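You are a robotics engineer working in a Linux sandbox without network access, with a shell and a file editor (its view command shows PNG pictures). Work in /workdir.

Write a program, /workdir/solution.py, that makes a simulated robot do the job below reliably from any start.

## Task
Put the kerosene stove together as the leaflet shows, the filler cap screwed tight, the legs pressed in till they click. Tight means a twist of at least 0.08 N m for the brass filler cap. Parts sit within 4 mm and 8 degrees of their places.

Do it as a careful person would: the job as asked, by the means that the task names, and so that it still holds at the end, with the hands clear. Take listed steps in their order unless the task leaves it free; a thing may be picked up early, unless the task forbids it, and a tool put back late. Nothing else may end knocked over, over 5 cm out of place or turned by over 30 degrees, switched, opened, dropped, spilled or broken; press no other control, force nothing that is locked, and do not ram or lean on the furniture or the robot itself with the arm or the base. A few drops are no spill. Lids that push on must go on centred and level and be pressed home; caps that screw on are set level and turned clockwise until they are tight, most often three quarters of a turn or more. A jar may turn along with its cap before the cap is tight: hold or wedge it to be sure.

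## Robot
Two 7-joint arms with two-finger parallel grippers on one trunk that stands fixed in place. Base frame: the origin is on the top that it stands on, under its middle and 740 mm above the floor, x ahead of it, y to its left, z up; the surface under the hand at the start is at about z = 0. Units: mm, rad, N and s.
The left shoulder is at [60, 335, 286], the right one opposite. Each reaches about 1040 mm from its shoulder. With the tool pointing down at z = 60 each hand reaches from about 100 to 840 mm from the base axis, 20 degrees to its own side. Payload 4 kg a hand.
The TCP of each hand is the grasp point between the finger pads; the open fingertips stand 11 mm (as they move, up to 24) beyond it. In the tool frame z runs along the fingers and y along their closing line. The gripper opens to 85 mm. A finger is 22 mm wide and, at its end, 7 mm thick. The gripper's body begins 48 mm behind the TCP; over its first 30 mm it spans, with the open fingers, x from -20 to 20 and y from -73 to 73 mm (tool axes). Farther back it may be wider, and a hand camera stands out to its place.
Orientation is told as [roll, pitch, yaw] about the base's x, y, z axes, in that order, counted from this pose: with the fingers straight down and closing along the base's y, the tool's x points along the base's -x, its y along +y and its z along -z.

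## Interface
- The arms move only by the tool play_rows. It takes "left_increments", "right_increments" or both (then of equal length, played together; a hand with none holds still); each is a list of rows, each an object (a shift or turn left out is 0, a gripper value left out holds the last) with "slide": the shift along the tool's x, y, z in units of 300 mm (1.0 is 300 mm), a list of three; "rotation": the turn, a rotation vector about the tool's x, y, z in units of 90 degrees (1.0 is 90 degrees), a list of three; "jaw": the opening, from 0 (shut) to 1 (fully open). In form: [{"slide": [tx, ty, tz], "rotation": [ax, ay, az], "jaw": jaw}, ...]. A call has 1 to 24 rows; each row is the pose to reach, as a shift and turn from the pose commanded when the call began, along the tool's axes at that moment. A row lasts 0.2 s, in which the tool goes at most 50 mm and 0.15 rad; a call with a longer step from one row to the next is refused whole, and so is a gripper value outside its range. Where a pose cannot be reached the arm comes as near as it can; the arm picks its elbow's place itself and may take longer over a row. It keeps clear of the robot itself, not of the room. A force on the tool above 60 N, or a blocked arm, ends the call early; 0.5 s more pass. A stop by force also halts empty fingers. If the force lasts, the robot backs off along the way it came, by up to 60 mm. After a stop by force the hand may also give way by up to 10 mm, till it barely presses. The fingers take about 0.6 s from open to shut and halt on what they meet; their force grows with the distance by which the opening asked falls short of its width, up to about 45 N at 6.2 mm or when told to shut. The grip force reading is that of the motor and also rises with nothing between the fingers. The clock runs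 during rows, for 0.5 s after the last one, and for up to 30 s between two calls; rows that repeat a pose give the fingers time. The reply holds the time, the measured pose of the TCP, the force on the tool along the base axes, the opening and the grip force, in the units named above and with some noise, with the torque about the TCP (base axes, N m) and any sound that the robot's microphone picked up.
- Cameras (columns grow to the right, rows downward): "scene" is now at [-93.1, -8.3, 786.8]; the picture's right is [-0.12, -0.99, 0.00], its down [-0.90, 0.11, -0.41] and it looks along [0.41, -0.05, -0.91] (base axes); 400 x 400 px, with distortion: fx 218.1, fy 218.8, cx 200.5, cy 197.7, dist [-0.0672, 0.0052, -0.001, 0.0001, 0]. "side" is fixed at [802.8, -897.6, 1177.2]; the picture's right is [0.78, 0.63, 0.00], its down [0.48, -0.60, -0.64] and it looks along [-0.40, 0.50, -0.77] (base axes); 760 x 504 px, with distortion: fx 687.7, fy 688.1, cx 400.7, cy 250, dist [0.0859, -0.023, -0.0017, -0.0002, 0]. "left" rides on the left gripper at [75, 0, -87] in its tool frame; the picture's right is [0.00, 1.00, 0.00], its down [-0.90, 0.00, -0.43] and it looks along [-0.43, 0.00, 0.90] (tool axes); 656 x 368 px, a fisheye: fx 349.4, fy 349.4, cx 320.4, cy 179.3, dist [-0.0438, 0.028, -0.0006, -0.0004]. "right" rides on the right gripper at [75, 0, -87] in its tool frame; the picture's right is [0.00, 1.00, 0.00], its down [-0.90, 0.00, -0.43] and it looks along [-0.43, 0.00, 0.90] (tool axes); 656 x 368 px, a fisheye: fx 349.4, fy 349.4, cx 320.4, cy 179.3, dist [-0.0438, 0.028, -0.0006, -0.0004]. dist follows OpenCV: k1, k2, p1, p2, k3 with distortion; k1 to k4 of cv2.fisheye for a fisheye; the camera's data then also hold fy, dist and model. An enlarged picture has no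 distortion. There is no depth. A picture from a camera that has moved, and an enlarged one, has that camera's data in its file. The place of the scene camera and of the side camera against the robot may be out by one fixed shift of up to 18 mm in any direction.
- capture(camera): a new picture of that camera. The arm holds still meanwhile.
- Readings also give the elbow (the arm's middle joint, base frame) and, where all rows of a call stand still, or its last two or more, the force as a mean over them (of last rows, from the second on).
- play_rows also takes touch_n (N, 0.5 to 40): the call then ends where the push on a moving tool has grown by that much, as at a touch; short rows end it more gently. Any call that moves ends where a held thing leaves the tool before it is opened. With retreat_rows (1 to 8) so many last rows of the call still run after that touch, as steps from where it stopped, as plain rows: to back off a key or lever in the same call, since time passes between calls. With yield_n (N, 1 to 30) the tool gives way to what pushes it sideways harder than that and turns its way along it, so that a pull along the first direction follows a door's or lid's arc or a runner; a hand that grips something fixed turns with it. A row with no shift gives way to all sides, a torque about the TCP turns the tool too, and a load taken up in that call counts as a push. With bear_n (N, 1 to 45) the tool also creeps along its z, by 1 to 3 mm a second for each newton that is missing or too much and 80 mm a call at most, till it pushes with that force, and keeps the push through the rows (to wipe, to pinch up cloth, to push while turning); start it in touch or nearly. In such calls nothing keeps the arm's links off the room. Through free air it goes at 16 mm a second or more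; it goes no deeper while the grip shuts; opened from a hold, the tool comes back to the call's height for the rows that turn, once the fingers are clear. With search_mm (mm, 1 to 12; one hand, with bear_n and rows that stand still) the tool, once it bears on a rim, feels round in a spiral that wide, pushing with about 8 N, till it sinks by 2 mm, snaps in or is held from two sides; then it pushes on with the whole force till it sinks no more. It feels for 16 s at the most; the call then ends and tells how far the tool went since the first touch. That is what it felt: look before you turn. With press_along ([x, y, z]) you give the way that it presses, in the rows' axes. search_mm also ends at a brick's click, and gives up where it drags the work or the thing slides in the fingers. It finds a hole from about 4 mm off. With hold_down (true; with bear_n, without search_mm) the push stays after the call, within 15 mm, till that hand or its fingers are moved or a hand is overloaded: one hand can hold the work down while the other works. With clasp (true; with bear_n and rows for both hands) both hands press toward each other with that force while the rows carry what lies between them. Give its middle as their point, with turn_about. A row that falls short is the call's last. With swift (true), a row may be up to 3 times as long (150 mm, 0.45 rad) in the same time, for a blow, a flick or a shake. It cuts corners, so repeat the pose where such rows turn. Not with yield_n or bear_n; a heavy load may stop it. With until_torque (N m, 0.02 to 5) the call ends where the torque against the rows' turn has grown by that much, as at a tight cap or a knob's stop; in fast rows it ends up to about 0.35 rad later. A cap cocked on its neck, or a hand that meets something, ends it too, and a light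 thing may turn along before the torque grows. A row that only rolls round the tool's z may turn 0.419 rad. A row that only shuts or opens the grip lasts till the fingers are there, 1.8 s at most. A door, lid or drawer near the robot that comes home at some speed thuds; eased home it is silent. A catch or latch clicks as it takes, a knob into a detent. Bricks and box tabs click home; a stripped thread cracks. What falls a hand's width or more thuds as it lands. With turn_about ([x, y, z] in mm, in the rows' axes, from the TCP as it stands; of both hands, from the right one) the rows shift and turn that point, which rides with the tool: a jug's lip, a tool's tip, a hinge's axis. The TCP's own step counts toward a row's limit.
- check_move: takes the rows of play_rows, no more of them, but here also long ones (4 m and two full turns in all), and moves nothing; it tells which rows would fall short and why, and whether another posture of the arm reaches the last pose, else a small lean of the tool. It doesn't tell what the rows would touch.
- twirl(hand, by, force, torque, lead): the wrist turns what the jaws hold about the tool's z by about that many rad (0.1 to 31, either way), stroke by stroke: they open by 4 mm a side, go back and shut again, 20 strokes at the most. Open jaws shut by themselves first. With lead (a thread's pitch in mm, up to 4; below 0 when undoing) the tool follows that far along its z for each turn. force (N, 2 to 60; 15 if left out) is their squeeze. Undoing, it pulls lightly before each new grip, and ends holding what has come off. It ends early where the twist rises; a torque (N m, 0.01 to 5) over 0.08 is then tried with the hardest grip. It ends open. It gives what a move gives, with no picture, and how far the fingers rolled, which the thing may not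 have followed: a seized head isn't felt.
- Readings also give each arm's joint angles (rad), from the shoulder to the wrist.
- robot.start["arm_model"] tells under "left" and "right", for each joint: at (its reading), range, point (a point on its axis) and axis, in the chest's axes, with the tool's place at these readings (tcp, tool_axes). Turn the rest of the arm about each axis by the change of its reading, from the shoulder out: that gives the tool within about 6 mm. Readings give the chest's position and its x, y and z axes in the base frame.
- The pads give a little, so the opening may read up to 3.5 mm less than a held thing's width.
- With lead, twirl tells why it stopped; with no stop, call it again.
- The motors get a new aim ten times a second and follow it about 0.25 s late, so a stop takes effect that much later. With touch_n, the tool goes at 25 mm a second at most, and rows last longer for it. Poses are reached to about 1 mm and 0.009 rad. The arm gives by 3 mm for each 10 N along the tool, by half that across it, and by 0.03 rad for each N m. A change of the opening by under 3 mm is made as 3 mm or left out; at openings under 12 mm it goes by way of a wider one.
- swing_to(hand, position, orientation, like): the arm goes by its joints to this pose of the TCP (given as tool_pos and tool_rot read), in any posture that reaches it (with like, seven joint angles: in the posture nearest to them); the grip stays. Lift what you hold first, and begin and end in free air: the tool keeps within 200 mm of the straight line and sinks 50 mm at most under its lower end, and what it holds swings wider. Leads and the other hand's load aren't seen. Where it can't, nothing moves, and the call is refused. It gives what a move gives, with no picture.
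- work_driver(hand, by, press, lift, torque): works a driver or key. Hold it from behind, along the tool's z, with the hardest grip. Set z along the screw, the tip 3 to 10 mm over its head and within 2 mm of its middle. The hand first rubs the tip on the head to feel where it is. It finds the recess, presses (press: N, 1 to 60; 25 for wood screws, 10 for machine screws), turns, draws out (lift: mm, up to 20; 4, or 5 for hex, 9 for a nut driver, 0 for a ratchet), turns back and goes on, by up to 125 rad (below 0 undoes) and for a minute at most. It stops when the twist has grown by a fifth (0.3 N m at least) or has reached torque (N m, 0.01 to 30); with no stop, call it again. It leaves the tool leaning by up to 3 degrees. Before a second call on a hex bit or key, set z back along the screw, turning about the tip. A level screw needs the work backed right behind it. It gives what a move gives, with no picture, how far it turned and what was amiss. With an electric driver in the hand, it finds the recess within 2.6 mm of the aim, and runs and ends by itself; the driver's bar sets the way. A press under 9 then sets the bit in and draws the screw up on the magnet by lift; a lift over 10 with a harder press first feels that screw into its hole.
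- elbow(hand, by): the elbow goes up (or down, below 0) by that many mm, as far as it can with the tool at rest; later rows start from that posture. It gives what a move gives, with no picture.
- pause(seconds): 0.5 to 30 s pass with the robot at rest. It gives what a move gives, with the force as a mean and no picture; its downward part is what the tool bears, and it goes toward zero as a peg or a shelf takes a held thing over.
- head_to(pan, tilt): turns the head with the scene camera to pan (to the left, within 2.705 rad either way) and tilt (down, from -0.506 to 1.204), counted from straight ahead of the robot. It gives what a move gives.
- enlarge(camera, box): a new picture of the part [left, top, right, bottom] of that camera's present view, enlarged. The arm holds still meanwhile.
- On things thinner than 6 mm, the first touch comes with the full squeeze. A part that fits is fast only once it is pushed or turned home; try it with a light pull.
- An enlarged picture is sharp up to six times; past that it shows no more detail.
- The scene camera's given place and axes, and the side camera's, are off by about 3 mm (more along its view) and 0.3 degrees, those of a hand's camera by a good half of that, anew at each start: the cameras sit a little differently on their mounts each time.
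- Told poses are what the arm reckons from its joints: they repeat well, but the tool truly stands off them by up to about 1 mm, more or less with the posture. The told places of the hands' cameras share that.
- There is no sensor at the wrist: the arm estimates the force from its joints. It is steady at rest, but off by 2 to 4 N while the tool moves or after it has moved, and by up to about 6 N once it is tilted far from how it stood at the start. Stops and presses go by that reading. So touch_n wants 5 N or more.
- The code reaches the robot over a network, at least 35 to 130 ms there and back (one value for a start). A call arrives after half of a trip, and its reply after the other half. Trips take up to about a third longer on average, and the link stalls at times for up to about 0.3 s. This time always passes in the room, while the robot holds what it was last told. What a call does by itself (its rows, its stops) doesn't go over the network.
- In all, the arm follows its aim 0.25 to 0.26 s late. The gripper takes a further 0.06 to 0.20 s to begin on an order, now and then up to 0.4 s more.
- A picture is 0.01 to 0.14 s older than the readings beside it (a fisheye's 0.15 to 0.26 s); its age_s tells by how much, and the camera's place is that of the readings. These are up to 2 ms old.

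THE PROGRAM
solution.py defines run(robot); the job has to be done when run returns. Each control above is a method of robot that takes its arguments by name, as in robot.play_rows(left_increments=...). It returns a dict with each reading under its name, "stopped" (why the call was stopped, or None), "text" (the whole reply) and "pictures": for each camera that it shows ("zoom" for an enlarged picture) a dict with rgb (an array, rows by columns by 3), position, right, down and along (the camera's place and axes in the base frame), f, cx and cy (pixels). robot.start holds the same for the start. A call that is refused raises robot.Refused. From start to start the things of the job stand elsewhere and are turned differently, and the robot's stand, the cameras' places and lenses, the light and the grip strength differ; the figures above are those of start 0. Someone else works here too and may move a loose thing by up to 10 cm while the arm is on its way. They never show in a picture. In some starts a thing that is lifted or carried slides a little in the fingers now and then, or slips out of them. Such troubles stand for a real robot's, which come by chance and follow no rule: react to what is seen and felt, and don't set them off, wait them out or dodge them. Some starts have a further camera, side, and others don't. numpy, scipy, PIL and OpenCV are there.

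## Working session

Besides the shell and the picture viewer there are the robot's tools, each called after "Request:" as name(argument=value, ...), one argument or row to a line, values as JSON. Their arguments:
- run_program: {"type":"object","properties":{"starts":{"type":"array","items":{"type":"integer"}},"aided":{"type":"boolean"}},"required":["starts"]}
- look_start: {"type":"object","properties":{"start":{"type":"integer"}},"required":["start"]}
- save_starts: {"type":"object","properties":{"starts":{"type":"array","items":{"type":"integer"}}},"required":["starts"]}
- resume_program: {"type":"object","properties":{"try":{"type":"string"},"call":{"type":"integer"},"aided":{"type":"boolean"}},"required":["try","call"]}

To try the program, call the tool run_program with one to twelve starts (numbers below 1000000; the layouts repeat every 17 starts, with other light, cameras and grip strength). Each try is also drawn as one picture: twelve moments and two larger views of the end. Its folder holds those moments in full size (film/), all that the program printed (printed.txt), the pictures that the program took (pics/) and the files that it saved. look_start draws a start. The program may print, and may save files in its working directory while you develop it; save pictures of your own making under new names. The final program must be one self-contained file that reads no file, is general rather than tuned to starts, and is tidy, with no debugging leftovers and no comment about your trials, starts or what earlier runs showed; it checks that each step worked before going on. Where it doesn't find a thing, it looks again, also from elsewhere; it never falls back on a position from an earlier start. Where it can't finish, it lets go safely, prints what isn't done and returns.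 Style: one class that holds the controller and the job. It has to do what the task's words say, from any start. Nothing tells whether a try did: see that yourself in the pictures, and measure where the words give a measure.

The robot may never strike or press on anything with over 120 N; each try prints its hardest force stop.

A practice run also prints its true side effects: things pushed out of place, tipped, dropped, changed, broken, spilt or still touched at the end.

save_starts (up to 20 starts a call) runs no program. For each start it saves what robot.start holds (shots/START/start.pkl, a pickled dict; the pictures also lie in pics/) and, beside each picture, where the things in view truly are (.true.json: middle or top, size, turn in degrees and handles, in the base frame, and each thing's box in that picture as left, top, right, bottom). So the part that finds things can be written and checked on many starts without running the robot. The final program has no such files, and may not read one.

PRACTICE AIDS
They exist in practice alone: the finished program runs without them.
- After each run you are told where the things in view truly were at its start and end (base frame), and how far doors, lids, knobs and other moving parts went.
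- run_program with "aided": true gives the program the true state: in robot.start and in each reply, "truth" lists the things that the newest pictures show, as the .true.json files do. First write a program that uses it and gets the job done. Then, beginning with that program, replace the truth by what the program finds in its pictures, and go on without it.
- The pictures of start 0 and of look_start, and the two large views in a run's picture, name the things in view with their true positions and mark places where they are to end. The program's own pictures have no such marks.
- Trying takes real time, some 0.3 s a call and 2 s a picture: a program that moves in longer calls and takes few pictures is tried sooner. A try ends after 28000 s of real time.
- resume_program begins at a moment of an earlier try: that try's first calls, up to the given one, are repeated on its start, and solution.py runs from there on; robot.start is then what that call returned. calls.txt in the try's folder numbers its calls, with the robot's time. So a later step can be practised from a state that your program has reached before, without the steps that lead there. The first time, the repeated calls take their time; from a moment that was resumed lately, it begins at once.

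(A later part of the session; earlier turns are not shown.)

```bash
cd /workdir/dev; cat src/f_parts.py
```

```text
    # ------------------------------------------------------------ choosing a grip

    def hold(self, hand, part, poses, grip, near, costs=0.0, taking=False):
        """The handiest way to hold a part by a grip at one of the poses, in reach and touching nothing."""
        shut = hand_model(round(grip.width)).skin
        costs = np.repeat(np.broadcast_to(costs, len(poses)), len(spins(part.model)))
        poses = (np.array(poses)[:, None] @ spins(part.model)).reshape(-1, 4, 4)
        tools = poses @ grip.tool
        tilts = np.arccos(np.clip(-tools[:, 2, 2], -1, 1))
        level = np.minimum(carried(poses, part.model.skin)[..., 2].min(1), 0)
        fair = (tilts < 95 * DEG) & (np.abs(tools[:, 2, 1]) < 0.75) & ((shut @ tools[:, 2, :3].T).min(0) + tools[:, 2, 3] > level + 0.3)
        costs, choices, best = costs + 4 * tilts + 4 * np.abs(tools[:, 2, 1]), [], None
        for number in [k for k in np.argsort(costs) if fair[k]][:48]:
            joints, cost = self.posture(hand, tools[number], near)
            if joints is not None:
                choices.append(Record(cost=cost + costs[number], tool=tools[number], pose=poses[number], joints=joints))
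        for choice in sorted(choices, key=lambda choice: choice.cost):
            if best and best.cost <= choice.cost:
                break
            if self.vet(hand, part, grip, choice, taking) and (not best or choice.cost < best.cost) \
                    and self.can_get(hand, near, shifted(choice.tool, (110 if taking else 70) * choice.way)):
                best = choice
        return best

    def vet(self, hand, part, grip, hold, taking):
        """Whether the hand can get to a hold and away.  Notes the ways in and out, and adds to its cost."""
        others, tool, itself = self.standing(part), hold.tool, Record(model=part.model, pose=hold.pose)
        fingers = carried(tool, hand_model(round(grip.width + grip.spare)).skin)
        balls, radii = arm_balls(forward(self.arms[hand], hold.joints)[0])
        pillar = self.pillars[OTHER[hand]]
        from_robot = min(gap(fingers, [MAST, self.pillars[hand][0]], reach=35), gap(fingers + [[0 * Z], [150 * Z]], pillar, 3.0),
                         gap(balls[:, 6:], [MAST, *pillar], radii[6:] + 6))
        if from_robot < 12 or gap(balls[:, 6:], others, radii[6:]) < 11 \
                or gap(carried(tool, hand_model(round(grip.width)).skin), others, reach=1) < 0.3:
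            return False
        hold.cost += (35 - from_robot) / 10 + self.dislike(hand, tool)

        def room_along(way):
            if self.posture(hand, shifted(tool, 110 * way), hold.joints)[0] is None:
                return 0.0
            swept = fingers + np.array([0, 12, 30, 60])[:, None, None] * way
            return min(gap(swept, others, reach=12), 4 * gap(swept, [itself], reach=3) + 1)

        back, up = -tool[:3, 2], unit(Z - tool[:3, 1] * tool[2, 1]) if taking else Z
        free = above = room_along(up)
        hold.way, hold.lift = up, Z
        if taking and back @ up < 0.99:
            behind = room_along(back)
            if behind > min(above, 3):
                hold.way, free = back, behind
            if part.strayed and (above < 1 or gap(surface(part) + 20 * Z, others) < -2):
                hold.lift, above = back, behind
                hold.cost += 3 * (gap(surface(part) + 20 * back, others) < -2)
        foot = carried(hold.pose, sole(part.model)) + 12 * Z
        hold.cost += (12 - free) / 4 + 4 * hidden(foot, self.eye(hand, tool)[:3, 3], others).mean()
        return min(free, above) > 1

    def plan(self, part, grips, targets, costs):
        """The hand, the grip and the holds with which to take a part and to put it at one of the targets."""
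        poses = [part.pose]
        if part.kind in REVERSIBLE and part.pose[2, 2] < 0.7:
            poses.append(upended(part))

        def least(grip, ends, more=0.0):
            tools = np.array(ends)[:, None] @ spins(part.model) @ grip.tool
            return (4 * np.arccos(np.clip(-tools[..., 2, 2], -1, 1)).min(1) + more).min()

        best, enough = None, np.inf
        for bound, _, grip in sorted((grip.cost + least(grip, poses) + least(grip, targets, costs), number, grip)
                                     for number, grip in enumerate(grips)):
            if bound > enough:
                break
            for hand in HANDS:
                take = self.hold(hand, part, poses, grip, self.joints(hand), taking=True)
                put = take and self.hold(hand, part, targets, grip, take.joints, costs)
                if put and (not best or grip.cost + take.cost + put.cost < best.cost):
                    best = Record(cost=grip.cost + take.cost + put.cost, hand=hand, grip=grip, take=take, put=put)
                    enough = min(enough, bound + 4.5, best.cost - 1)
        return best

    def free_spots(self, part):
        """A few clear places on the table, near a part, at which both hands are at ease."""
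        spots = grid(self.table, 25)
        obstacles = [MAST, *self.standing(part), *(pillar[0] for pillar in self.pillars.values())]
        taken = np.vstack([surface(thing)[::4, :2] for thing in obstacles])
        room = np.minimum(cKDTree(taken).query(spots[:, :2])[0], -outside(self.table, spots) - 50) - part.model.size / 2
        stretch = sum(np.abs(np.linalg.norm((spots - arm.points[1])[:, :2], axis=1) - 430) for arm in self.arms.values())
        away = np.linalg.norm((spots - middle(part))[:, :2], axis=1)
        merit = 4 * np.minimum(room, 75) - 0.3 * stretch - 0.2 * np.abs(away - 120) - np.maximum(250 - spots[:, 0], 0)
        for _ in range(4):
            spot = spots[merit.argmax()]
            merit[np.linalg.norm(spots - spot, axis=1) < 110] = -np.inf
            yield spot

    def lays(self, part):
        """For each of a few clear places, the poses in which a part can rest there, and a cost for those not upright."""
        stances = [frame(rotation=turn(Z, yaw)) @ shifted(stance, -carried(stance, part.model.centre) * (1, 1, 0))
                   for stance in STANCES[part.kind]
                   for yaw in np.arange(0, 360, 45 if part.model.fold or abs(stance[2, 2]) < 0.99 else 360) * DEG]
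        for spot in self.free_spots(part):
            yield shifted(np.array(stances), spot), 8.0 * np.arccos([stance[2, 2] for stance in stances])

    def plan_aside(self, part, grips):
        """A plan for laying a part down at a clear place."""
        return next(filter(None, (self.plan(part, grips, *lay) for lay in self.lays(part))), None)

    def plan_fitting(self, part, step, seat):
        """A plan for putting a part into a seat or, if that is deep, far enough for it to drop home."""
        targets = [seat, shifted(seat, (step.depth - 14) * Z)] if step.depth > 30 else [seat]
        return self.plan(part, GRIPS[part.kind], targets, 6.0 * np.arange(len(targets)))

    def is_handy(self, part):
        """Whether a part can be taken from above by one of its usual grips."""
        return any(self.hold(hand, part, [part.pose], grip, self.joints(hand), taking=True)
                   for grip in GRIPS[part.kind] if grip.cost == 0 and grip.tool[2, 2] < -0.85 for hand in HANDS)

    def hemmed_in(self, step, seat):
        """The loose parts that would no longer be handy once a step is done."""
        near = [part for part in self.things if part.kind in STANDING_UP and part.kind != step.kind and not part.fitted
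                and part.relaid < 2 and np.linalg.norm((middle(part) - seat[:3, 3])[:2]) < 280]
        self.things.append(new_thing(step.kind, seat))
        near = [part for part in near if not self.is_handy(part)]
        self.things.pop()
        return [part for part in near if self.is_handy(part)]

    def choose(self, step, seat):
        """The part to move next for a step, a plan for it, and whether that only lays it down handier.

        So are laid down parts that the step would hem in, and those that cannot go straight to
        their seat, or only awkwardly: with the hand nearly level, or a pot rest held lengthwise.
        """
        for part in self.hemmed_in(step, seat):
            if plan := self.plan_aside(part, GRIPS[part.kind]):
                return part, plan, True
        loose = sorted((thing for thing in self.of_kind(step.kind) if not thing.fitted),
                       key=lambda part: np.linalg.norm(middle(part) - seat[:3, 3]))
        for parts in ([part for part in loose if part.strayed], [part for part in loose if not part.strayed]):
            fallbacks = []
            for part in parts:
                if plan := self.plan_fitting(part, step, seat):
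                    awkward = plan.put.tool[2, 2] > -0.64 or (part.kind == "rest" and plan.grip.width > 10)
                    if not awkward or part.relaid > 1 or part.kind not in STANDING_UP:
                        return part, plan, False
                    fallbacks.append((part, plan, False))
            for part in parts:
                if part.relaid < 3 and (plan := self.plan_aside(part, GRIPS[part.kind])):
                    return part, plan, True
            if fallbacks:
                return fallbacks[0]
            for part in parts:
                if part.relaid < 3 and (plan := self.plan_aside(part, makeshift_grips(part, self.standing(part)))):
                    return part, plan, True
        return self.doubt(min(loose, key=lambda part: part.doubts), "cannot be reached")

    # ------------------------------------------------------------ taking and putting

    def sight(self, hand, thing, shift, earlier=()):
        """Look at a thing that stands within so many mm of where it is known, and note its place."""
        views = [*earlier, self.view(hand, self.around(thing, shift + 4))]
        seen = Record(model=thing.model, pose=thing.pose)
        freedom = np.vstack([on_table(thing, shift, shift * DEG), freedom_of([(1.2 if earlier else 0.3) * Z])])
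        fit(views, seen, self.standing(thing), freedom)
        if refine(views[-1:], Record(**vars(seen)), self.standing(thing), freedom) < 0.3:
            self.doubt(thing)
        thing.pose = seen.pose
        return views

    def straddle(self, hand, part, grip, way=Z):
        """Bring the open fingers round a part, coming against a way."""
        tips = carried(part.pose @ grip.tool, (0, 0, finger_reach(grip.width)))
        clear = min(((surface(part) - tips) @ way).max(), 45) + 8
        self.set_jaw(hand, grip.width + grip.spare)
        self.travel(hand, shifted(part.pose @ grip.tool, way * min(clear + max(62, 115 - crown(part)[2]), 110)))
        self.way_out[hand] = way
        views = self.sight(hand, part, 10)
        self.reach(hand, shifted(part.pose @ grip.tool, way * clear), 1.5)
        self.sight(hand, part, 2.5, views)
        self.reach(hand, shifted(part.pose @ grip.tool, way * clear), 0.7)
        left = (self.tool(hand) - part.pose @ grip.tool)[:3, 3] @ way
        if self.push(hand, -left * way, 4.0, 9) > 2.5:
            raise RuntimeError(f"the fingers ran into something at the {part.kind}")

    def grasp(self, hand, part, grip):
        self.set_jaw(hand, 0)
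        if abs(self.opening(hand) - grip.width + 0.5) > 3.5:
            raise RuntimeError(f"the fingers did not shut on the {part.kind}")

    def pick(self, hand, part, grip, hold):
        part.pose = hold.pose
        self.straddle(hand, part, grip, hold.way)
        self.grasp(hand, part, grip)
        part.origin, part.grip, part.in_hand = part.pose, grip, inverse(self.tool(hand)) @ part.pose
        part.in_hand[1, 3] = inverse(grip.tool)[1, 3]
        self.held[hand], part.as_taken, width = part, part.in_hand, self.opening(hand)
        if self.push(hand, hold.lift * (80 - 35 * hold.lift[2]), 10.0, 20) > 10 or abs(self.opening(hand) - width) > 3:
            raise RuntimeError(f"the {part.kind} did not come up with the hand")
        self.way_out[hand] = Z

    def ahead(self, hand, tool):
        """The level direction in which a hand's camera looks past the fingers."""
        level = unit(np.cross(tool[:3, 1], Z))
        return level * np.sign(level @ (tool - self.eye(hand, tool))[:3, 3])

    def outlook(self, hand, entry):
        """A pose of the held part near the one at which it enters its seat, from which the seat can be seen."""
        part, choices = self.held[hand], []
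        mouth, tool = carried(entry, sole(part.model)), entry @ inverse(part.in_hand)
        gripper = hand_model(round(self.opening(hand)))
        for aside in (0, 10, 20, 35, -35, -60):
            for height in (15, 25, 40):
                shift = aside * self.ahead(hand, tool) + height * Z
                load = [Record(model=part.model, pose=shifted(entry, shift)), Record(model=gripper, pose=shifted(tool, shift))]
                if aside == 0 or min(gap(surface(thing), self.standing()) for thing in load) > 6:
                    covered = hidden(mouth, self.eye(hand, load[1].pose)[:3, 3], load).mean()
                    choices.append((covered + np.linalg.norm(shift) / 150, len(choices), load[0].pose))
        return min(choices)[2]

    def see_in_hand(self, hand, view):
        """Whether a view shows the held part, which may have slid or swung in the fingers.  If so, its place is noted."""
        part, tool = self.held[hand], self.tool(hand)
        x, y, z = tool[:3, :3].T
        tips, taken = carried(tool, (0, 0, finger_reach(part.grip.width) - 7)), tool @ part.as_taken

        def sight(pose, slide, swing, rock, cost):
            seen = Record(model=part.model, pose=pose, favoured=y @ pose[:3, :3])
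            turns = [np.append(np.cross(axis, middle(seen) - tips), axis) for axis in (swing * y, rock * np.cross(y, Z))]
            support = fit([view], seen, self.standing(), np.vstack([freedom_of([1.4 * x, 1.8 * y, 1.4 * z, slide * Z]), *turns]))
            return Record(pose=seen.pose, merit=support - cost - 0.1 * (gap(surface(seen), self.standing()) < -2))

        sights = [sight(taken, 1.6, 0.015, 0.012, 0.0)]
        if part.in_hand is not part.as_taken:
            sights.append(sight(part.pose, 1.6, 0.015, 0.012, 0.03))
        if all(seen.merit < 0.45 for seen in sights):
            farthest = min(carried(taken, part.model.skin)[:, 2].max() - tips[2] + 7, 45)
            sights += [sight(twisted(shifted(taken, -slid * Z), np.append(0 * y, swung * y), tips),
                             4.5, 0.14, 0.03 + slid / 400, 0.12 + 0.2 * abs(swung))
                       for slid in np.arange(3, farthest + 4, 8) for swung in (0.0, -0.25, 0.25, -0.5, 0.5)]
        best = max(sights, key=lambda seen: seen.merit)
        if best.merit > SURE:
            part.pose, part.in_hand = best.pose, inverse(tool) @ best.pose
        return best.merit > SURE

    def shift_stove(self, view, bases, shift, *others):
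        """Fit some parts of the stove to a view, and note the whole as moved on the table.  Gives their own move."""
        tilts = [0.04 * X, 0.04 * Y] if bases[0].kind == "ring" else []
< truncated lines 247-273 >
... part can best be put as it now sits in the fingers."""
        part = self.held[hand]
        grip = Record(tool=inverse(part.in_hand), width=part.grip.width, spare=part.grip.spare)
        hold = self.hold(hand, part, targets, grip, self.joints(hand), costs)
        if not hold:
            raise RuntimeError(f"the {part.kind} cannot be put there as it is held")
        return hold.pose

    def insert(self, hand, bases, seat, depth):
        """Lower the held part into a seat that it enters so many mm higher.

        After a miss it aims anew, a little farther or nearer, which is what the camera judges worst.
        """
        part, first, place = self.held[hand], min(depth, 8), inverse(self.tank.pose) @ shifted(seat, depth * Z)
        for farther in (0.0, 0.0, 1.0, -1.0, 0.0, 2.0, -2.0, 3.0, -3.0, 1.5, -1.5):
            entry = self.tank.pose @ place
            self.travel(hand, self.outlook(hand, entry) @ inverse(part.in_hand))
            expected = part.pose
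            entry = shifted(self.aim(hand, bases, entry) @ entry, farther * self.ahead(hand, self.tool(hand)))
            if not is_at(part, expected, 4.0):
                place = inverse(self.tank.pose) @ shifted(self.as_held(hand, [shifted(entry, -depth * Z)]), depth * Z)
                continue
            self.hover(hand, shifted(entry, Z * max(8, part.pose[2, 3] - entry[2, 3])))
            self.hover(hand, shifted(entry, 3 * Z), 0.5)
            if self.sink(hand, shifted(entry, -first * Z), (7, 8)) > first / 2 and part.kind != "rest":
                self.feel(hand)
            entered = part.pose[2, 3] < entry[2, 3] - first / 2
            if entered and self.sink(hand, shifted(entry, -depth * Z), (7, 10)) < max(4, depth - 11):
                return
            self.line(hand, shifted(self.tool(hand), Z * max(entry[2, 3] + 16 - part.pose[2, 3], 10)), 10.0)
        raise RuntimeError(f"the {part.kind} does not go in")

    def sink(self, hand, pose, touches):
        """Push the held part down to a pose, anew after each light touch.  Gives how many mm are left."""
        part = self.held[hand]
        for touch in touches:
            left = part.pose[2, 3] - pose[2, 3]
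            if left > 2:
                self.push(hand, -Z * (left + 1.5), 1.0 if left < 13 else 2.5, touch)
        return part.pose[2, 3] - pose[2, 3]

    def bear(self, hand, force, **options):
        """Press straight down with a force."""
        down = (-Z @ self.tool(hand)[:3, :3]).tolist()
        self.act("play_rows", **{hand + "_increments": [{}] * 10}, bear_n=force, press_along=down, **options)

    def feel(self, hand):
        """Search for the seat with the held part, which bears on its rim."""
        self.bear(hand, 9, search_mm=3.5)
        self.bear(hand, 2)

    def release(self, hand):
        part, self.held[hand] = self.held[hand], None
        self.set_jaw(hand, part.grip.width + part.grip.spare)
        tips = carried(self.tool(hand), (0, 0, finger_reach(part.grip.width)))
        self.line(hand, shifted(self.tool(hand), Z * (crown(part)[2] + 15 - tips[2])), 10.0)

    def set_down(self, hand, pose):
        """Put the held part down at a pose."""
        part = self.held[hand]
        if np.linalg.norm((part.pose - pose)[:2, 3]) > 5:
            self.travel(hand, shifted(pose, 60 * Z) @ inverse(part.in_hand))
            if self.see_in_hand(hand, self.view(hand, self.around(part, 15))) and not is_at(part, shifted(pose, 60 * Z), 4.0):
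                pose = self.as_held(hand, [pose])
                self.travel(hand, shifted(pose, 60 * Z) @ inverse(part.in_hand))
            self.hover(hand, shifted(pose, 50 * Z), 0.7)
        if self.sink(hand, pose, (7, 8)) > 5:
            self.feel(hand)
            if self.sink(hand, pose, (7,)) > 5:
                raise RuntimeError(f"the {part.kind} does not go down where it should")
        self.release(hand)
        part.pose = pose

    def lay_aside(self, hand, pose):
        """Put the held part down at a pose on the bare table."""
        part = self.held[hand]
        self.set_down(hand, pose)
        part.strayed, part.block, part.relaid = False, None, part.relaid + 1

    def let_go(self, hand):
        """Lower the held part till something bears it, and leave it there."""
        part = self.held[hand]
        for _ in range(6):
            if self.push(hand, -72 * Z, 3.0, 7) > 3:
                break
        self.release(hand)
        self.lose(part)

    def put_back(self, hand):
        """Empty a hand: where the part came from if that is near or a hole, else at a clear place, else right there."""
        part = self.held[hand]
        if part.block or np.linalg.norm((part.pose - part.origin)[:3, 3]) < 12:
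            self.attempt(self.set_down, hand, part.origin)
        for lay in self.lays(part):
            if self.held[hand]:
                self.attempt(lambda: self.lay_aside(hand, self.as_held(hand, *lay)))
        if self.held[hand]:
            self.let_go(hand)

    def recover(self):
        """Put back what the hands hold, and take them clear of what they were at."""
        for hand in HANDS:
            if self.held[hand]:
                self.attempt(self.put_back, hand)
            if self.tool(hand)[2, 3] < 300:
                self.attempt(self.set_jaw, hand, self.opening(hand) + 5)
                self.attempt(self.push, hand, 60 * self.way_out[hand], 10.0, 15)
            self.way_out[hand] = Z

    # ------------------------------------------------------------ the steps

    def bases(self, step):
        return [thing for thing in self.of_kind(step.base) if thing.fitted]

    def seat(self, step):
        bases = self.bases(step)
        return (bases[0] if len(bases) == 1 else self.tank).pose @ step.place

    def sits(self, view, part, seat):
        """Whether a view shows a part on a seat.  If so, its place is noted."""
        stove = self.stove(part)
        register(view, stove, [*self.standing(part, *stove), Record(model=part.model, pose=seat)])
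        seen = Record(model=part.model, pose=seat)
        support = fit([view], seen, self.standing(part), freedom_of([2 * X, 2 * Y, 2 * Z], [0.03 * X, 0.03 * Y]))
        like_its_hole = part.kind == "wick" and angle_between(view.pose[:3, 3] - crown(seen), Z) < 15 * DEG
        if support < 0.4 or like_its_hole or not is_at(seen, seat):
            return False
        part.pose = shifted(seat, (middle(seen) - carried(seat, part.model.centre)) * (1, 1, 0))
        return True

    def level(self, hand, ring):
        """Tap the ring down over a leg where it has tipped up and stuck.  Gives the hand that is then above it."""
        legs = self.of_kind("leg")
        for _ in range(3):
            seen = Record(model=ring.model, pose=ring.pose)
            fit([self.view(hand, self.around(ring, 10))], seen, self.standing(ring),
                freedom_of([3 * X, 3 * Y, 3 * Z], [0.05 * X, 0.05 * Y, 0.01 * Z]))
            heights = carried(seen.pose @ inverse(ring.pose), [crown(leg) for leg in legs])[:, 2]
            if np.ptp(heights) < 3.2:
                break
            hand, pose = self.handiest(legs[heights.argmax()], TAPPING_GRIP)
            self.take_turn(hand, pose)
            self.set_jaw(hand, TAPPING_GRIP.width + TAPPING_GRIP.spare)
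            self.travel(hand, shifted(pose @ TAPPING_GRIP.tool, 45 * Z))
            self.reach(hand, shifted(pose @ TAPPING_GRIP.tool, 15 * Z), 0.7)
            self.push(hand, -20 * Z, 1.5, 10)
            self.line(hand, shifted(self.tool(hand), 70 * Z))
        return hand

    def confirm(self, hand, part, seat):
        """See that a part sits on a seat: with the hand that put it there, or else from another side."""
        part.pose = seat
        if part.kind in ("ring", "rest"):
            hand = self.level(hand, *self.of_kind("ring"))
        points, outward = self.around(part, 30), np.arctan2(*(middle(part) - middle(self.tank))[1::-1])
        sides = [polar(0.6, outward + angle, 1) for angle in (-1, 1)]
        if not (self.sits(self.view(hand, points), part, seat)
                or self.sits(self.look_from(sides, crown(part), 130, points), part, seat)):
            self.lose(part)
            raise RuntimeError(f"the {part.kind} does not sit in its place")

    def install(self, step):
        """Put a part on the seat of a step.  Gives the part, or None if it was only laid down handier."""
        seat = self.seat(step)
        for part in self.of_kind(step.kind):
            if part.strayed and is_at(part, seat, 3.5):
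                part.pose = seat
                return part
        part, plan, aside = self.choose(step, seat)
        self.take_turn(plan.hand, plan.take.tool, plan.put.tool)
        self.pick(plan.hand, part, plan.grip, plan.take)
        if aside:
            self.lay_aside(plan.hand, plan.put.pose)
            return None
        self.insert(plan.hand, self.bases(step), plan.put.pose, step.depth - (plan.put.pose - seat)[2, 3])
        self.release(plan.hand)
        self.confirm(plan.hand, part, self.seat(step))
        return part

    def take_hold(self, part, grip, hand, pose):
        """Shut the fingers of a hand on a part that is on the stove."""
        part.pose = pose
        self.take_turn(hand, pose @ grip.tool)
        self.straddle(hand, part, grip)
        self.grasp(hand, part, grip)

    def handiest(self, leg, grip):
        """The hand, and the turn of a leg that is on the stove, with which a grip on it is had best."""
        holds = [(self.hold(hand, leg, [leg.pose], grip, self.joints(hand)), hand) for hand in HANDS]
        holds = [(hold.cost, hand, hold.pose) for hold, hand in holds if hold]
        if not holds:
            raise RuntimeError("the leg cannot be reached")
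        return min(holds)[1:]

    def press(self, leg):
        """Press a leg home, with the fingertips bearing on the shoulder under its pin."""
        hand, pose = self.handiest(leg, PRESSING_GRIP)
        self.take_hold(leg, PRESSING_GRIP, hand, pose)
        for force in (20, 32, 45):
            if not self.snapped:
                self.bear(hand, force)
        if not self.snapped:
            self.line(hand, shifted(self.tool(hand), -10 * Z), 0.5)
        self.bear(hand, 2)
        self.set_jaw(hand, PRESSING_GRIP.width + PRESSING_GRIP.spare)
        self.line(hand, shifted(self.tool(hand), 30 * Z), 10.0)
        if not self.snapped:
            raise RuntimeError("the leg has not clicked")

    def wrench(self, cap):
        """The hand and the pose of the cap from which half a turn can be made, starting clear of the tray."""
        choices = []
        for hand, arm in self.arms.items():
            for yaw in np.array([0, 180, -30, 150, 30, 210]) * DEG:
                pose = frame(cap.pose[:3, 3], self.tank.pose[:3, :3] @ turn(Z, yaw))
                joints, cost = self.posture(hand, pose @ TURNING_GRIP.tool, self.joints(hand))
                if joints is not None and joints[6] * (arm.axes[6] @ arm.tool[:, 2]) < -0.75:
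                    choices.append((cost + 3 * abs(np.sin(yaw)), hand, yaw, pose))
        if not choices:
            raise RuntimeError("the cap cannot be reached")
        return min(choices)[1::2]

    def tighten(self, cap, seat):
        """Screw the cap down by half turns, till the wrist feels it tight."""
        grip = TURNING_GRIP
        hand, pose = self.wrench(cap)
        self.take_hold(cap, grip, hand, pose)
        start = self.tool(hand)
        for stroke in range(8):
            if stroke >= 4:
                self.act("twirl", hand=hand, by=0.5, force=40, torque=0.1, lead=3.0)
                if "torque" in (self.now["stopped"] or ""):
                    break
                self.grasp(hand, cap, grip)
            self.roll(hand, np.pi + 0.08, 0.3, 3.0)
            self.set_jaw(hand, grip.width + grip.spare)
            height = self.tool(hand)[2, 3]
            self.line(hand, shifted(self.tool(hand), 32 * Z))
            self.roll(hand, -np.pi, 0.4)
            self.reach(hand, shifted(start, Z * (height + 32 - start[2, 3])), 0.7)
            self.push(hand, Z * (max(height, start[2, 3] - 6) - self.tool(hand)[2, 3]), 4.0, 9)
            self.grasp(hand, cap, grip)
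        else:
            raise RuntimeError("the cap does not get tight")
        self.line(hand, shifted(self.tool(hand), 70 * Z), 15.0)
        cap.pose = shifted(seat, -6 * Z)
        self.shift_stove(self.view(hand, self.around(self.tank, 0)), [self.tank], 6)
        self.confirm(hand, cap, self.tank.pose @ frame(NECK - 12 * Z))

    def work(self, step):
        """Do what is left of a step."""
        for sought in list(self.lost):
            if {step.kind, step.base, "tank"} & {member.kind for member in sought.members}:
                self.retrieve(sought)
        for hand in sorted(set(HANDS) - self.calibrated):
            self.calibrate(hand)
        if not step.part:
            step.part = self.install(step)
            if not step.part:
                return
            step.part.fitted, step.part.strayed, step.part.doubts, step.part.block = True, False, 0, None
        if step.kind == "cap":
            self.tighten(step.part, self.seat(step))
        if step.kind == "leg" and not self.snapped:
            self.press(step.part)
        step.done, self.snapped = True, False

    def inspect(self):
        """Look at the finished stove from two sides for parts that have been pushed off their seats."""
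        open_to_view = [step for step in self.steps if step.kind in ("spreader", "wide tube", "ring", "rest")]
        points = np.vstack([self.around(step.part, 10) for step in open_to_view])
        target = np.append(middle(self.tank)[:2], points[:, 2].max())
        for angle in (0.5, 0.5 + np.pi, 2.0):
            view = self.look_from([polar(0.5, angle, 1)], target, 170, points)
            open_to_view = [step for step in open_to_view if not self.sits(view, step.part, step.part.pose)]
            if not open_to_view:
                return
        for step in open_to_view[::-1]:
            self.lose(step.part)

    def assemble(self):
        """Do the steps in their order, each again where it went wrong."""
        while left := [step for step in self.steps if not step.done]:
            step = left[0]
            step.tries += 1
            if step.tries > 12:
                raise RuntimeError(f"giving up on the {step.kind}")
            if not self.attempt(self.work, step):
                self.recover()
            elif all(step.done for step in self.steps):
                self.attempt(self.inspect)

    def run(self):
        self.attempt(self.survey) and self.attempt(self.assemble)
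        self.recover()
        for hand in HANDS:
            self.attempt(self.take_turn, hand)
        left = [step.kind for step in self.steps if not step.done]
        print("Not done: " + ", ".join(left) if left else "The stove is together.")


def run(robot):
    StoveBuilder(robot).run()
```

```bash
cd /workdir/dev; cat src/b_vision.py src/b_vision2.py
```

```text
# ---------------------------------------------------------------- pictures

def project(view, points):
    """The pixels at which a view shows points of the base frame."""
    x, y, z = np.moveaxis((points - view.pose[:3, 3]) @ view.pose[:3, :3], -1, 0)
    if view.fisheye is None:
        scale = 1 / np.maximum(z, 1.0)
    else:
        radius = np.hypot(x, y) + 1e-9
        angle = np.arctan2(radius, z)
        scale = angle * np.polyval([*view.fisheye[::-1], 1], np.minimum(angle, 1.3) ** 2) / radius
    return np.stack([view.f * scale * x + view.centre[0], view.f * scale * y + view.centre[1]], -1)


def within(view, pixels, margin=3):
    return ((pixels >= margin) & (pixels < np.array(view.rgb.shape[1::-1]) - 1 - margin)).all(-1)


def lookup(image, pixels, layer=Ellipsis):
    column = np.clip(pixels[..., 0] + 0.5, 0, image.shape[-1] - 1).astype(int)
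    row = np.clip(pixels[..., 1] + 0.5, 0, image.shape[-2] - 1).astype(int)
    return image[layer, row, column]


def pixel_size(view, point):
    return np.linalg.norm(point - view.pose[:3, 3]) / view.f


def tones(view):
    """The picture with its shadows lifted, so that edges count alike in light and shade."""
    if "tones" not in view.cache:
        lifted = np.sqrt(view.rgb.astype(np.float32) + 6)
        view.cache["tones"] = lifted * (11 / np.median(lifted))
    return view.cache["tones"]


def edge_layers(view, shrink):
    """For eight directions, how clearly an edge runs across them at each pixel of the shrunk picture."""
    if shrink not in view.cache:
        image = cv2.GaussianBlur(tones(view), (0, 0), 0.7 * shrink)[::shrink, ::shrink]
        dx, dy = (cv2.Sobel(image, cv2.CV_32F, *order) / 8 for order in ((1, 0), (0, 1)))
        angles = np.arange(8, dtype=np.float32) * np.pi / 8
        slopes = np.stack([np.linalg.norm(dx * np.cos(a) + dy * np.sin(a), axis=2) for a in angles])
        clear = np.maximum(slopes - np.roll(slopes, 4, 0) - np.median(slopes), 0)
        view.cache[shrink] = clear / (clear + 0.35)
    return view.cache[shrink]


def visible_outline(view, thing, others, pixels_apart):
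    """The points and directions, in the thing's frame, of those of its edges that a view shows.

    Where the thing names a favoured direction, edges that run otherwise are thinned out.
    """
    eye, favoured = view.pose[:3, 3], getattr(thing, "favoured", None)
    spacing = pixels_apart * pixel_size(view, middle(thing)) * (1.0 if favoured is None else 0.7)
    points, directions = outline(thing.model, carried(inverse(thing.pose), eye), spacing)
    placed = carried(thing.pose, points)
    shown = within(view, project(view, placed))
    if favoured is not None:
        shown &= (np.abs(directions @ favoured) > 0.5) | (np.arange(len(points)) % 4 == 0)
    shown[shown] = ~hidden(placed[shown], eye, [thing, *view.robot, *others])
    return points[shown], directions[shown]


def edge_normals(view, points, directions):
    pixels = project(view, points)
    along = project(view, points + 0.1 * directions) - pixels
    along /= np.linalg.norm(along, axis=-1, keepdims=True) + 1e-12
    return pixels, along[..., ::-1] * (1, -1)


def match_edges(view, thing, others, window):
    """Pair the thing's edges with the picture's.

    Gives the model's points, each one's miss in pixels, how that changes as the point moves,
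    and how far the pairing can be trusted.
    """
    points, directions = visible_outline(view, thing, others, 5)
    points, directions = carried(thing.pose, points), directions @ thing.pose[:3, :3].T
    pixels, normals = edge_normals(view, points, directions)
    if "slopes" not in view.cache:
        image = cv2.GaussianBlur(tones(view), (0, 0), 0.9)
        slopes = np.stack([cv2.Sobel(image, cv2.CV_32F, *order) / 8 for order in ((1, 0), (0, 1))])
        view.cache["slopes"] = np.moveaxis(slopes, -1, 1), np.median(np.linalg.norm(slopes, axis=-1))
    slopes, grain = view.cache["slopes"]
    steps = np.arange(-window - 0.5, window + 0.6, 0.25)
    probes = (pixels[:, None] + steps[:, None] * normals[:, None]).T[::-1]
    dx, dy = (np.stack([map_coordinates(c, probes, order=1, mode="nearest") for c in slope]) for slope in slopes)
    across = np.linalg.norm(dx * normals[:, 0] + dy * normals[:, 1], axis=0)
    along = np.linalg.norm(dy * normals[:, 0] - dx * normals[:, 1], axis=0)
    clear = np.maximum(across - 1.5 * along - grain, 0)
    clear = clear / (clear + 0.15)
    clear[1:-1] *= (across[1:-1] >= across[:-2]) & (across[1:-1] >= across[2:])
    clear[[0, -1]] = 0
    best = (clear * np.exp(-0.5 * (steps[:, None] / window) ** 2)).argmax(0)
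    change = np.stack([((project(view, points + 0.1 * axis) - pixels) * normals).sum(1) for axis in (X, Y, Z)], 1)
    return points, steps[best], change / 0.1, clear[best, np.arange(len(best))]


def solve_robustly(slopes, misses, trust, offset, softness):
    """The step, in units of each parameter's spread, that best takes up the misses."""
    step = np.zeros(slopes.shape[1])
    for _ in range(6):
        weight = 0.3 * trust / (1 + ((misses - slopes @ step) / softness) ** 2)
        normal = slopes.T @ (weight[:, None] * slopes) + np.eye(len(step))
        step = np.linalg.solve(normal, slopes.T @ (weight * misses) - offset)
    return step


def align(views, thing, others, freedom):
    """Move the thing, within the freedom's twists, to where its edges roughly meet those of the views."""
    random = np.random.default_rng(0)
    pivot, start = carried(thing.pose, thing.model.centre), thing.pose
    reach = np.max(np.linalg.norm(freedom[:, :3], axis=1) + np.linalg.norm(freedom[:, 3:], axis=1) * thing.model.size / 2)
    edges = [visible_outline(view, thing, others, 8) for view in views]
    best, spread = np.zeros((1, len(freedom))), 1.0
    while True:
        tries = best[random.integers(len(best), size=150 * len(freedom))]
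        tries = np.vstack([best, tries + spread * random.uniform(-1, 1, tries.shape)])
        poses = twisted(start, tries @ freedom, pivot)
        score, finest = -0.01 * (tries ** 2).sum(1), True
        for view, (points, directions) in zip(views, edges):
            if len(points) < 8:
                continue
            sizes = np.array([spread * reach / 6, thing.model.size / 30]) / pixel_size(view, pivot)
            shrink = int(2 ** np.floor(np.log2(np.clip(sizes.min(), 1, 8))))
            finest &= sizes[0] < 0.4
            keep = random.permutation(len(points))[:250]
            pixels, normals = edge_normals(view, carried(poses, points[keep]),
                                           directions[keep] @ np.swapaxes(poses[:, :3, :3], 1, 2))
            layer = np.round(np.arctan2(normals[..., 1], normals[..., 0]) * 8 / np.pi).astype(int) % 8
            found = lookup(edge_layers(view, shrink), pixels / shrink, layer) * within(view, pixels)
            score += found.mean(1) / len(views)
        order = np.argsort(-score)
        best, spread = tries[order[:8]], spread / 2
        if finest:
            thing.pose = poses[order[0]]
            return


def refine(views, thing, others, freedom):
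    """Settle the thing on the edges near its own.  Gives the share of its edges that the views bear out."""
    pivot, offset = carried(thing.pose, thing.model.centre), np.zeros(len(freedom))
    for window in (3.0, 2.0, 1.5):
        points, misses, change, trust = map(np.concatenate, zip(*(match_edges(v, thing, others, window) for v in views)))
        if len(points) < 12:
            return 0.0
        slopes = np.hstack([change, np.cross(points - pivot, change)]) @ freedom.T
        step = solve_robustly(slopes, misses, trust, offset, window / 3)
        thing.pose, offset = twisted(thing.pose, step @ freedom, pivot), offset + step
    return float(np.mean(trust * np.exp(-0.5 * (misses - slopes @ step) ** 2)))


def fit(views, thing, others, freedom):
    align(views, thing, others, freedom)
    return refine(views, thing, others, freedom)


def freedom_of(shifts=(), turns=()):
    """Twists for a fit: each shift and each turn is a vector as long as it may be large."""
    return np.array([[*v, 0, 0, 0] for v in shifts] + [[0, 0, 0, *v] for v in turns], float)


# ---------------------------------------------------------------- finding things

def ramp(value, zero, one):
    return np.clip((value - zero) / (one - zero), 0, 1)


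def table_pixels(rgb):
    """Where a picture shows the pink table top."""
    red, green, blue = np.moveaxis(np.log(cv2.GaussianBlur(rgb, (0, 0), 1.0).astype(np.float32) + 4), -1, 0)
    return (red - green > 0.2) & (red - green < 0.7) & (green - blue < 0.7 * (red - green)) & (green > blue - 0.15) & (red > 4.2)


def colour_share(view, colours):
    """How much each pixel has one of the named colours, judged against the table's."""
    if "colours" not in view.cache:
        logs = np.log(cv2.GaussianBlur(view.rgb, (0, 0), 0.6).astype(np.float32) + 4)
        table = table_pixels(view.rgb)
        reference = np.median(logs[table], axis=0) if table.mean() > 0.02 else np.log([180, 128, 118])
        red, green, blue = np.moveaxis(logs - reference, -1, 0)
        glaring = ramp(green - max(green.max(), 0.5), -0.1, -0.04) * ramp(logs[..., 1] - logs[..., 2], 0.05, 0.1)
        yellow = np.maximum(ramp(green - blue, 0.15, 0.3), glaring) * ramp(red - green, -0.6, -0.45)
        greenish = ramp(red - green, -0.45, -0.65)
        plain = ramp(red - green, -0.08, -0.18) * (1 - greenish) * ramp(green - blue, 0.4, 0.25)
        view.cache["colours"] = {
            "yellow": yellow, "green": greenish, "pale": plain * ramp(green, -0.7, -0.4),
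            "dark": ramp(red, -0.4, -0.75) * (1 - greenish * ramp(green, -1.0, -0.6)) * ramp(green - blue, 0.5, 0.35),
            "steel": np.maximum(plain, ramp(red, -0.15, -0.35)) * (1 - yellow) * (1 - greenish)}
    return np.max([view.cache["colours"][name] for name in colours], axis=0)


def uncovered(view, things):
    """A mask of the pixels that show neither the robot nor one of the things."""
    mask = np.ones(view.rgb.shape[:2], np.uint8)
    for thing in [*view.robot, *things]:
        for patch in thing.model.patches:
            points = carried(thing.pose, patch)
            points = points[(points - view.pose[:3, 3]) @ view.pose[:3, 2] > 30]
            if len(points) > 2:
                cv2.fillConvexPoly(mask, cv2.convexHull(np.clip(project(view, points), -4000, 4000).astype(np.int32)), 0)
    return cv2.erode(mask, np.ones((3, 3), np.uint8)).astype(np.float32)


def colour_match(model, poses, views, masks, shares, samples):
    """For each pose, how well the views show a model's colours on it and others around it."""
    score = np.zeros(len(poses))
    for points, weight in ((model.core, 1.0), (model.halo, -0.7)):
        placed, hits, seen = carried(poses, points[:samples]), 0.0, 0.2 * samples
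        for view, share, mask in zip(views, shares, masks):
            pixels = project(view, placed)
            shown = within(view, pixels)
            hits, seen = hits + (lookup(share, pixels) * shown).sum(1), seen + (lookup(mask, pixels) * shown).sum(1)
        score += weight * hits / seen
    return score


def likely_poses(model, stance, views, masks, shares, area):
    """The few places and turns in an area where the colours best match a model in a stance."""
    step = max(4.0, model.size / 14)
    spots = grid(area, step)
    middles, promising = spots + Z * carried(stance, model.centre)[2], np.zeros(len(spots), bool)
    reach = step + max(distance(model, model.centre[None])[0], 0)
    for view, share in zip(views, shares):
        pixels = project(view, middles)
        away = cv2.distanceTransform((share < 0.6).astype(np.uint8), cv2.DIST_L2, 3)
        promising |= within(view, pixels) & (lookup(away, pixels) * np.linalg.norm(middles - view.pose[:3, 3], axis=1) / view.f < reach)
    fold = model.fold if abs(stance[2, 2]) > 0.99 else 1
    yaws = np.arange(0, 2 * np.pi / fold, 15 * DEG) if fold else np.zeros(1)
    centred = shifted(stance, -carried(stance, model.centre) * (1, 1, 0))
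    poses = (frame(spots[promising, None], turn(Z, yaws)) @ centred).reshape(-1, 4, 4)
    poses = poses[(outside(area, carried(poses, model.core[:10])) < 10).all(1)]
    for samples, keep in ((10, 2000), (60, None)):
        score = colour_match(model, poses, views, masks, shares, samples)
        order = np.argsort(-score)[:keep]
        poses, score = poses[order], score[order]
    found = []
    while len(found) < 5 and len(score) and score[0] > 0.2:
        found.append(poses[0])
        centres = carried(poses, model.centre)
        alike = (poses[:, :3, :3] * poses[0, :3, :3]).sum((1, 2)) > 1 + 2 * np.cos(25 * DEG)
        apart = (np.linalg.norm(centres - centres[0], axis=1) > min(model.size / 2, 3 * step)) | ~alike
        poses, score = poses[apart], score[apart]
    return found


def outside(area, points):
    """How far points lie outside a convex area whose corners run anticlockwise; below zero inside."""
    sides = np.roll(area, -1, 0) - area
    normals = sides[:, ::-1] * (1, -1) / np.linalg.norm(sides, axis=1, keepdims=True)
    return (points[..., :2] @ normals.T - (area * normals).sum(1)).max(-1)


def grid(area, step):
    """Points that far apart all over an area of the table."""
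    (left, front), (right, back) = area.min(0), area.max(0)
    spots = np.stack(np.meshgrid(np.arange(left, right, step), np.arange(front, back, step), 0.0), -1).reshape(-1, 3)
    return spots[outside(area, spots) < 0]


def square(middle, half):
    return middle[:2] + half * np.array([(-1, -1), (1, -1), (1, 1), (-1, 1)])


def clarity(view, points, things):
    """How well a view shows each of the points, from 0 to 1."""
    eye = view.pose[:3, 3]
    shown = within(view, project(view, points), 15)
    shown[shown] = ~hidden(points[shown], eye, [*view.robot, *things])
    covered = np.array([gap(point, things, reach=1) < 0 for point in points])
    return np.maximum(shown * ramp(np.linalg.norm(points - eye, axis=1), 800, 550), covered)


def on_table(thing, shift, yaw):
    """The freedom of a thing that rests on a level surface."""
    round_from_above = thing.model.fold == 0 and abs(thing.pose[2, 2]) > 0.99
    return freedom_of([shift * X, shift * Y], [] if round_from_above else [yaw * Z])


def table_outline(picture):
    """The corners of the table top, from a picture of the scene camera."""
    mask = cv2.morphologyEx(table_pixels(picture["rgb"]).astype(np.uint8), cv2.MORPH_OPEN, np.ones((5, 5), np.uint8))
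    _, labels, stats, _ = cv2.connectedComponentsWithStats(mask)
    sizes = stats[:, cv2.CC_STAT_AREA] * (np.arange(len(stats)) > 0)
    pixels = np.argwhere((sizes > 0.1 * sizes.max())[labels])[:, None, ::-1].astype(float)
    lens = np.array([[picture["f"], 0, picture["cx"]], [0, picture.get("fy", picture["f"]), picture["cy"]], [0, 0, 1]])
    slopes = cv2.undistortPoints(pixels, lens, picture.get("dist"))[:, 0]
    rays = slopes @ np.stack([picture["right"], picture["down"]]) + picture["along"]
    rays = rays[rays[:, 2] < -0.3]
    points = picture["position"] - rays * picture["position"][2] / rays[:, 2:]
    corners = cv2.boxPoints(cv2.minAreaRect(points[:, :2].astype(np.float32)))
    return cv2.convexHull(corners, clockwise=False)[:, 0].astype(float)


def elbow_room(table):
    """The area over which the arms may move: the table and a rim, but for wedges at its corners, where walls may come close."""
    corners = []
    for before, corner, after in zip(np.roll(table, 1, 0), table, np.roll(table, -1, 0)):
        coming, going = unit(corner - before), unit(after - corner)
        corners += [corner - 200 * going - 290 * coming, corner, corner + 200 * coming + 290 * going]
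    return np.array(corners)


def camera_pose(picture):
    axes = np.stack([picture["right"], picture["down"], picture["along"]], 1)
    return frame(picture["position"], Rotation.from_matrix(axes).as_matrix())


def search(sought, views, known, area, guesses=()):
    """The places in an area of the table where the views may show a thing, the likeliest first, with their merits."""
    model, found, poses = sought.model, [], list(guesses)
    masks = [uncovered(view, known) for view in views]
    shares = [colour_share(view, model.colours) * mask for view, mask in zip(views, masks)]
    for stance in sought.stances:
        poses += likely_poses(model, stance, views, masks, shares, area)
    for pose in poses:
        thing = Record(model=model, pose=pose)
        shown = np.array([core_shown(view, mask, thing) for view, mask in zip(views, masks)])
        showing, thing.shown = [view for view, row in zip(views, shown) if row.mean() > 0.25], shown.any(0).mean()
        if thing.shown > 0.5 and showing:
            freedom = np.vstack([on_table(thing, max(4, model.size / 10), 12 * DEG), freedom_of([3 * Z])])
            thing.support = fit(showing, thing, known, freedom)
            thing.merit = thing.support * colour_match(model, thing.pose[None], views, masks, shares, 60)[0]
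            thing.pose = shifted(thing.pose, Z * (pose[2, 3] - thing.pose[2, 3]))
            if gap(carried(thing.pose, model.core), [MAST, *known]) > -2:
                found.append(thing)
    return sorted(found, key=lambda thing: -thing.merit)


def colour_volume(model, views, known, centre, radius):
    """Cells in the space over a part of the table that tell how well the views bear out a model's colours there.

    A cell is near 1 where all views that can see it show those colours, near -1 where they do not,
    and lower still inside the known things.  Darkness says little where a flame tube accounts for it.
    """
    cell, reach = max(3.0, model.size / 24), radius + model.size
    top = max(surface(thing)[:, 2].max() for thing in known) if known else 0.0
    axes = [np.arange(-reach, reach, cell) + centre[0], np.arange(-reach, reach, cell) + centre[1],
            np.arange(-model.size, top + 1.5 * model.size, cell)]
    points = np.stack(np.meshgrid(*axes, indexing="ij"), -1).reshape(-1, 3)
    room = gaps(points, known, 0.7 * model.size)
    values = np.where(room < -cell / 2, -3.0, -1.0).astype(np.float32)
    near = (room >= -cell / 2) & (room < 0.7 * model.size) & (np.linalg.norm((points - centre)[:, :2], axis=1) < radius)
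    votes, weights = 0.0, 0.7
    tubes = [thing for thing in known if "steel" in thing.model.colours and "dark" in model.colours]
    for view in views:
        pixels = project(view, points[near])
        shown = within(view, pixels) * lookup(uncovered(view, []), pixels)
        shown[shown > 0] = ~hidden(points[near][shown > 0], view.pose[:3, 3], known)
        share = lookup(np.minimum(colour_share(view, model.colours), 0.73 + 0.27 * uncovered(view, tubes)), pixels)
        votes, weights = votes + shown * (3 * share - 2), weights + shown
    values[near] = np.maximum(votes / weights, -1)
    return Record(values=values.reshape([len(axis) for axis in axes]), origin=points[0], cell=cell, points=points)


def attitudes(model):
    """Rotations that cover, some 15 degrees apart, all the ways in which a model can be turned."""
    count = 220 if model.fold == 0 else 120
    tilts, headings = np.arccos(np.linspace(1, -1, count)), np.arange(count) * np.pi * (3 - np.sqrt(5))
    rolls = np.arange(0, 2 * np.pi / model.fold, 2 * np.pi / min(model.size / 2.4, 60)) if model.fold else np.zeros(1)
    return ((turn(Z, headings) @ turn(Y, tilts))[:, None] @ turn(Z, rolls)).reshape(-1, 3, 3)


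def likely_anywhere(model, volume, count):
    """The poses, at any height and tilt, at which a model best fills the cells that have its colours."""
    values, strides = volume.values.ravel(), np.array(volume.values.strides) // volume.values.itemsize
    nearness = uniform_filter(np.maximum(volume.values, 0) ** 2, int(0.7 * model.size / volume.cell) | 1).ravel()
    spots = np.argsort(-nearness)[:30000]
    rotations, rows = attitudes(model), []
    for number, rotation in enumerate(rotations):
        core, halo = (np.round((points - model.centre) @ rotation.T / volume.cell).astype(int) @ strides
                      for points in (model.core, model.halo))
        kept = spots[np.argpartition(-values.take(spots + core[:12, None], mode="clip").sum(0), 400)[:400]]
        score = (values.take(kept + core[:, None], mode="clip").mean(0)
                 - np.maximum(values.take(kept + halo[:, None], mode="clip"), 0).mean(0))
        rows += [(score[best], kept[best], number) for best in np.argsort(-score)[:40]]
    _, spots, numbers = np.array(sorted(rows, reverse=True)).T.astype(int)
    centres, rotations, found = volume.points[spots], rotations[numbers], []
    while len(found) < count and len(centres):
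        found.append(frame(centres[0] - rotations[0] @ model.centre, rotations[0]))
        alike = (rotations * rotations[0]).sum((1, 2)) > 1 + 2 * np.cos(30 * DEG)
        if model.fold == 0:
            alike = rotations[:, :, 2] @ rotations[0, :, 2] > np.cos(25 * DEG)
        apart = (np.linalg.norm(centres - centres[0], axis=1) > 2.5 * volume.cell) | ~alike
        centres, rotations = centres[apart], rotations[apart]
    return found


def search_anywhere(model, views, known, centre, radius, guesses=()):
    """The likeliest pose of a thing that may lie on or against the known ones near a place, with its merit."""
    known = [thing for thing in known if np.linalg.norm((surface(thing) - centre)[:, :2], axis=1).min() < radius + 60]
    volume, found = colour_volume(model, views, known, centre, radius), []
    for pose in [*guesses, *likely_anywhere(model, volume, 30)]:
        thing = Record(model=model, pose=pose)
        for size in (1.0, 0.4):
            turns = 0.2 * size * thing.pose[:3, :3].T[:3 if model.fold else 2]
            support = fit(views, thing, known, freedom_of(1.3 * size * volume.cell * np.eye(3), turns))
            if support < 0.2:
                break
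        cells = (carried(thing.pose, model.core) - volume.origin) / volume.cell
        colour = np.maximum(map_coordinates(volume.values, cells.T, order=0, cval=-1), -1).mean()
        afloat = gaps(surface(thing), known, 20).min() - 3
        shown = np.mean([~hidden(surface(thing), view.pose[:3, 3], known) for view in views])
        thing.merit = support * ramp(colour, -0.8, 0.4) * ramp(afloat, 6, 0) * ramp(shown, 0.05, 0.25)
        found.append(thing)
    return max(found, key=lambda thing: thing.merit)


def register(view, things, others):
    """Take up the small error in a view's pose by fitting things that are known.  Gives the fit's support."""
    seen = group(things)
    support = fit([view], seen, others, freedom_of([3 * X, 3 * Y, 2 * Z], [0.01 * Z]))
    if support > 0.25:
        view.pose = things[0].pose @ inverse(seen.pose) @ view.pose
    return support


def core_shown(view, mask, thing):
    pixels = project(view, carried(thing.pose, thing.model.core))
    return within(view, pixels) * lookup(mask, pixels)


def hand_eye(sights, others, pose):
    """The pose of a thing and the camera's shift on its mount that agree best with several views.

    Each sight is a view and the thing as fitted to that view alone.
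    """
    own = freedom_of([10 * X, 10 * Y, 0.6 * Z], [0.002 * X, 0.002 * Y, 0.1 * Z])
    mount = freedom_of([2 * X, 2 * Y, 3 * Z], [0.003 * X, 0.003 * Y, 0.003 * Z])
    equations = []
    for view, seen in sights:
        points, misses, change, trust = match_edges(view, seen, others, 2.0)
        points_now = carried(pose @ inverse(seen.pose), points)
        misses = misses + ((points - points_now) * change).sum(1)
        eye, axes = view.pose[:3, 3], view.pose[:3, :3]
        slopes = np.hstack([np.hstack([change, np.cross(points - pose[:3, 3], change)]) @ own.T,
                            -np.hstack([change @ axes, np.cross(points - eye, change) @ axes]) @ mount.T])
        equations.append((slopes, misses, trust))
    slopes, misses, trust = map(np.concatenate, zip(*equations))
    step = np.zeros(12)
    for softness in (30.0, 3.0, 0.7):
        step += solve_robustly(slopes, misses - slopes @ step, trust, step, softness)
    return twisted(pose, step[:6] @ own, pose[:3, 3]), twisted(np.eye(4), step[6:] @ mount, np.zeros(3))
```

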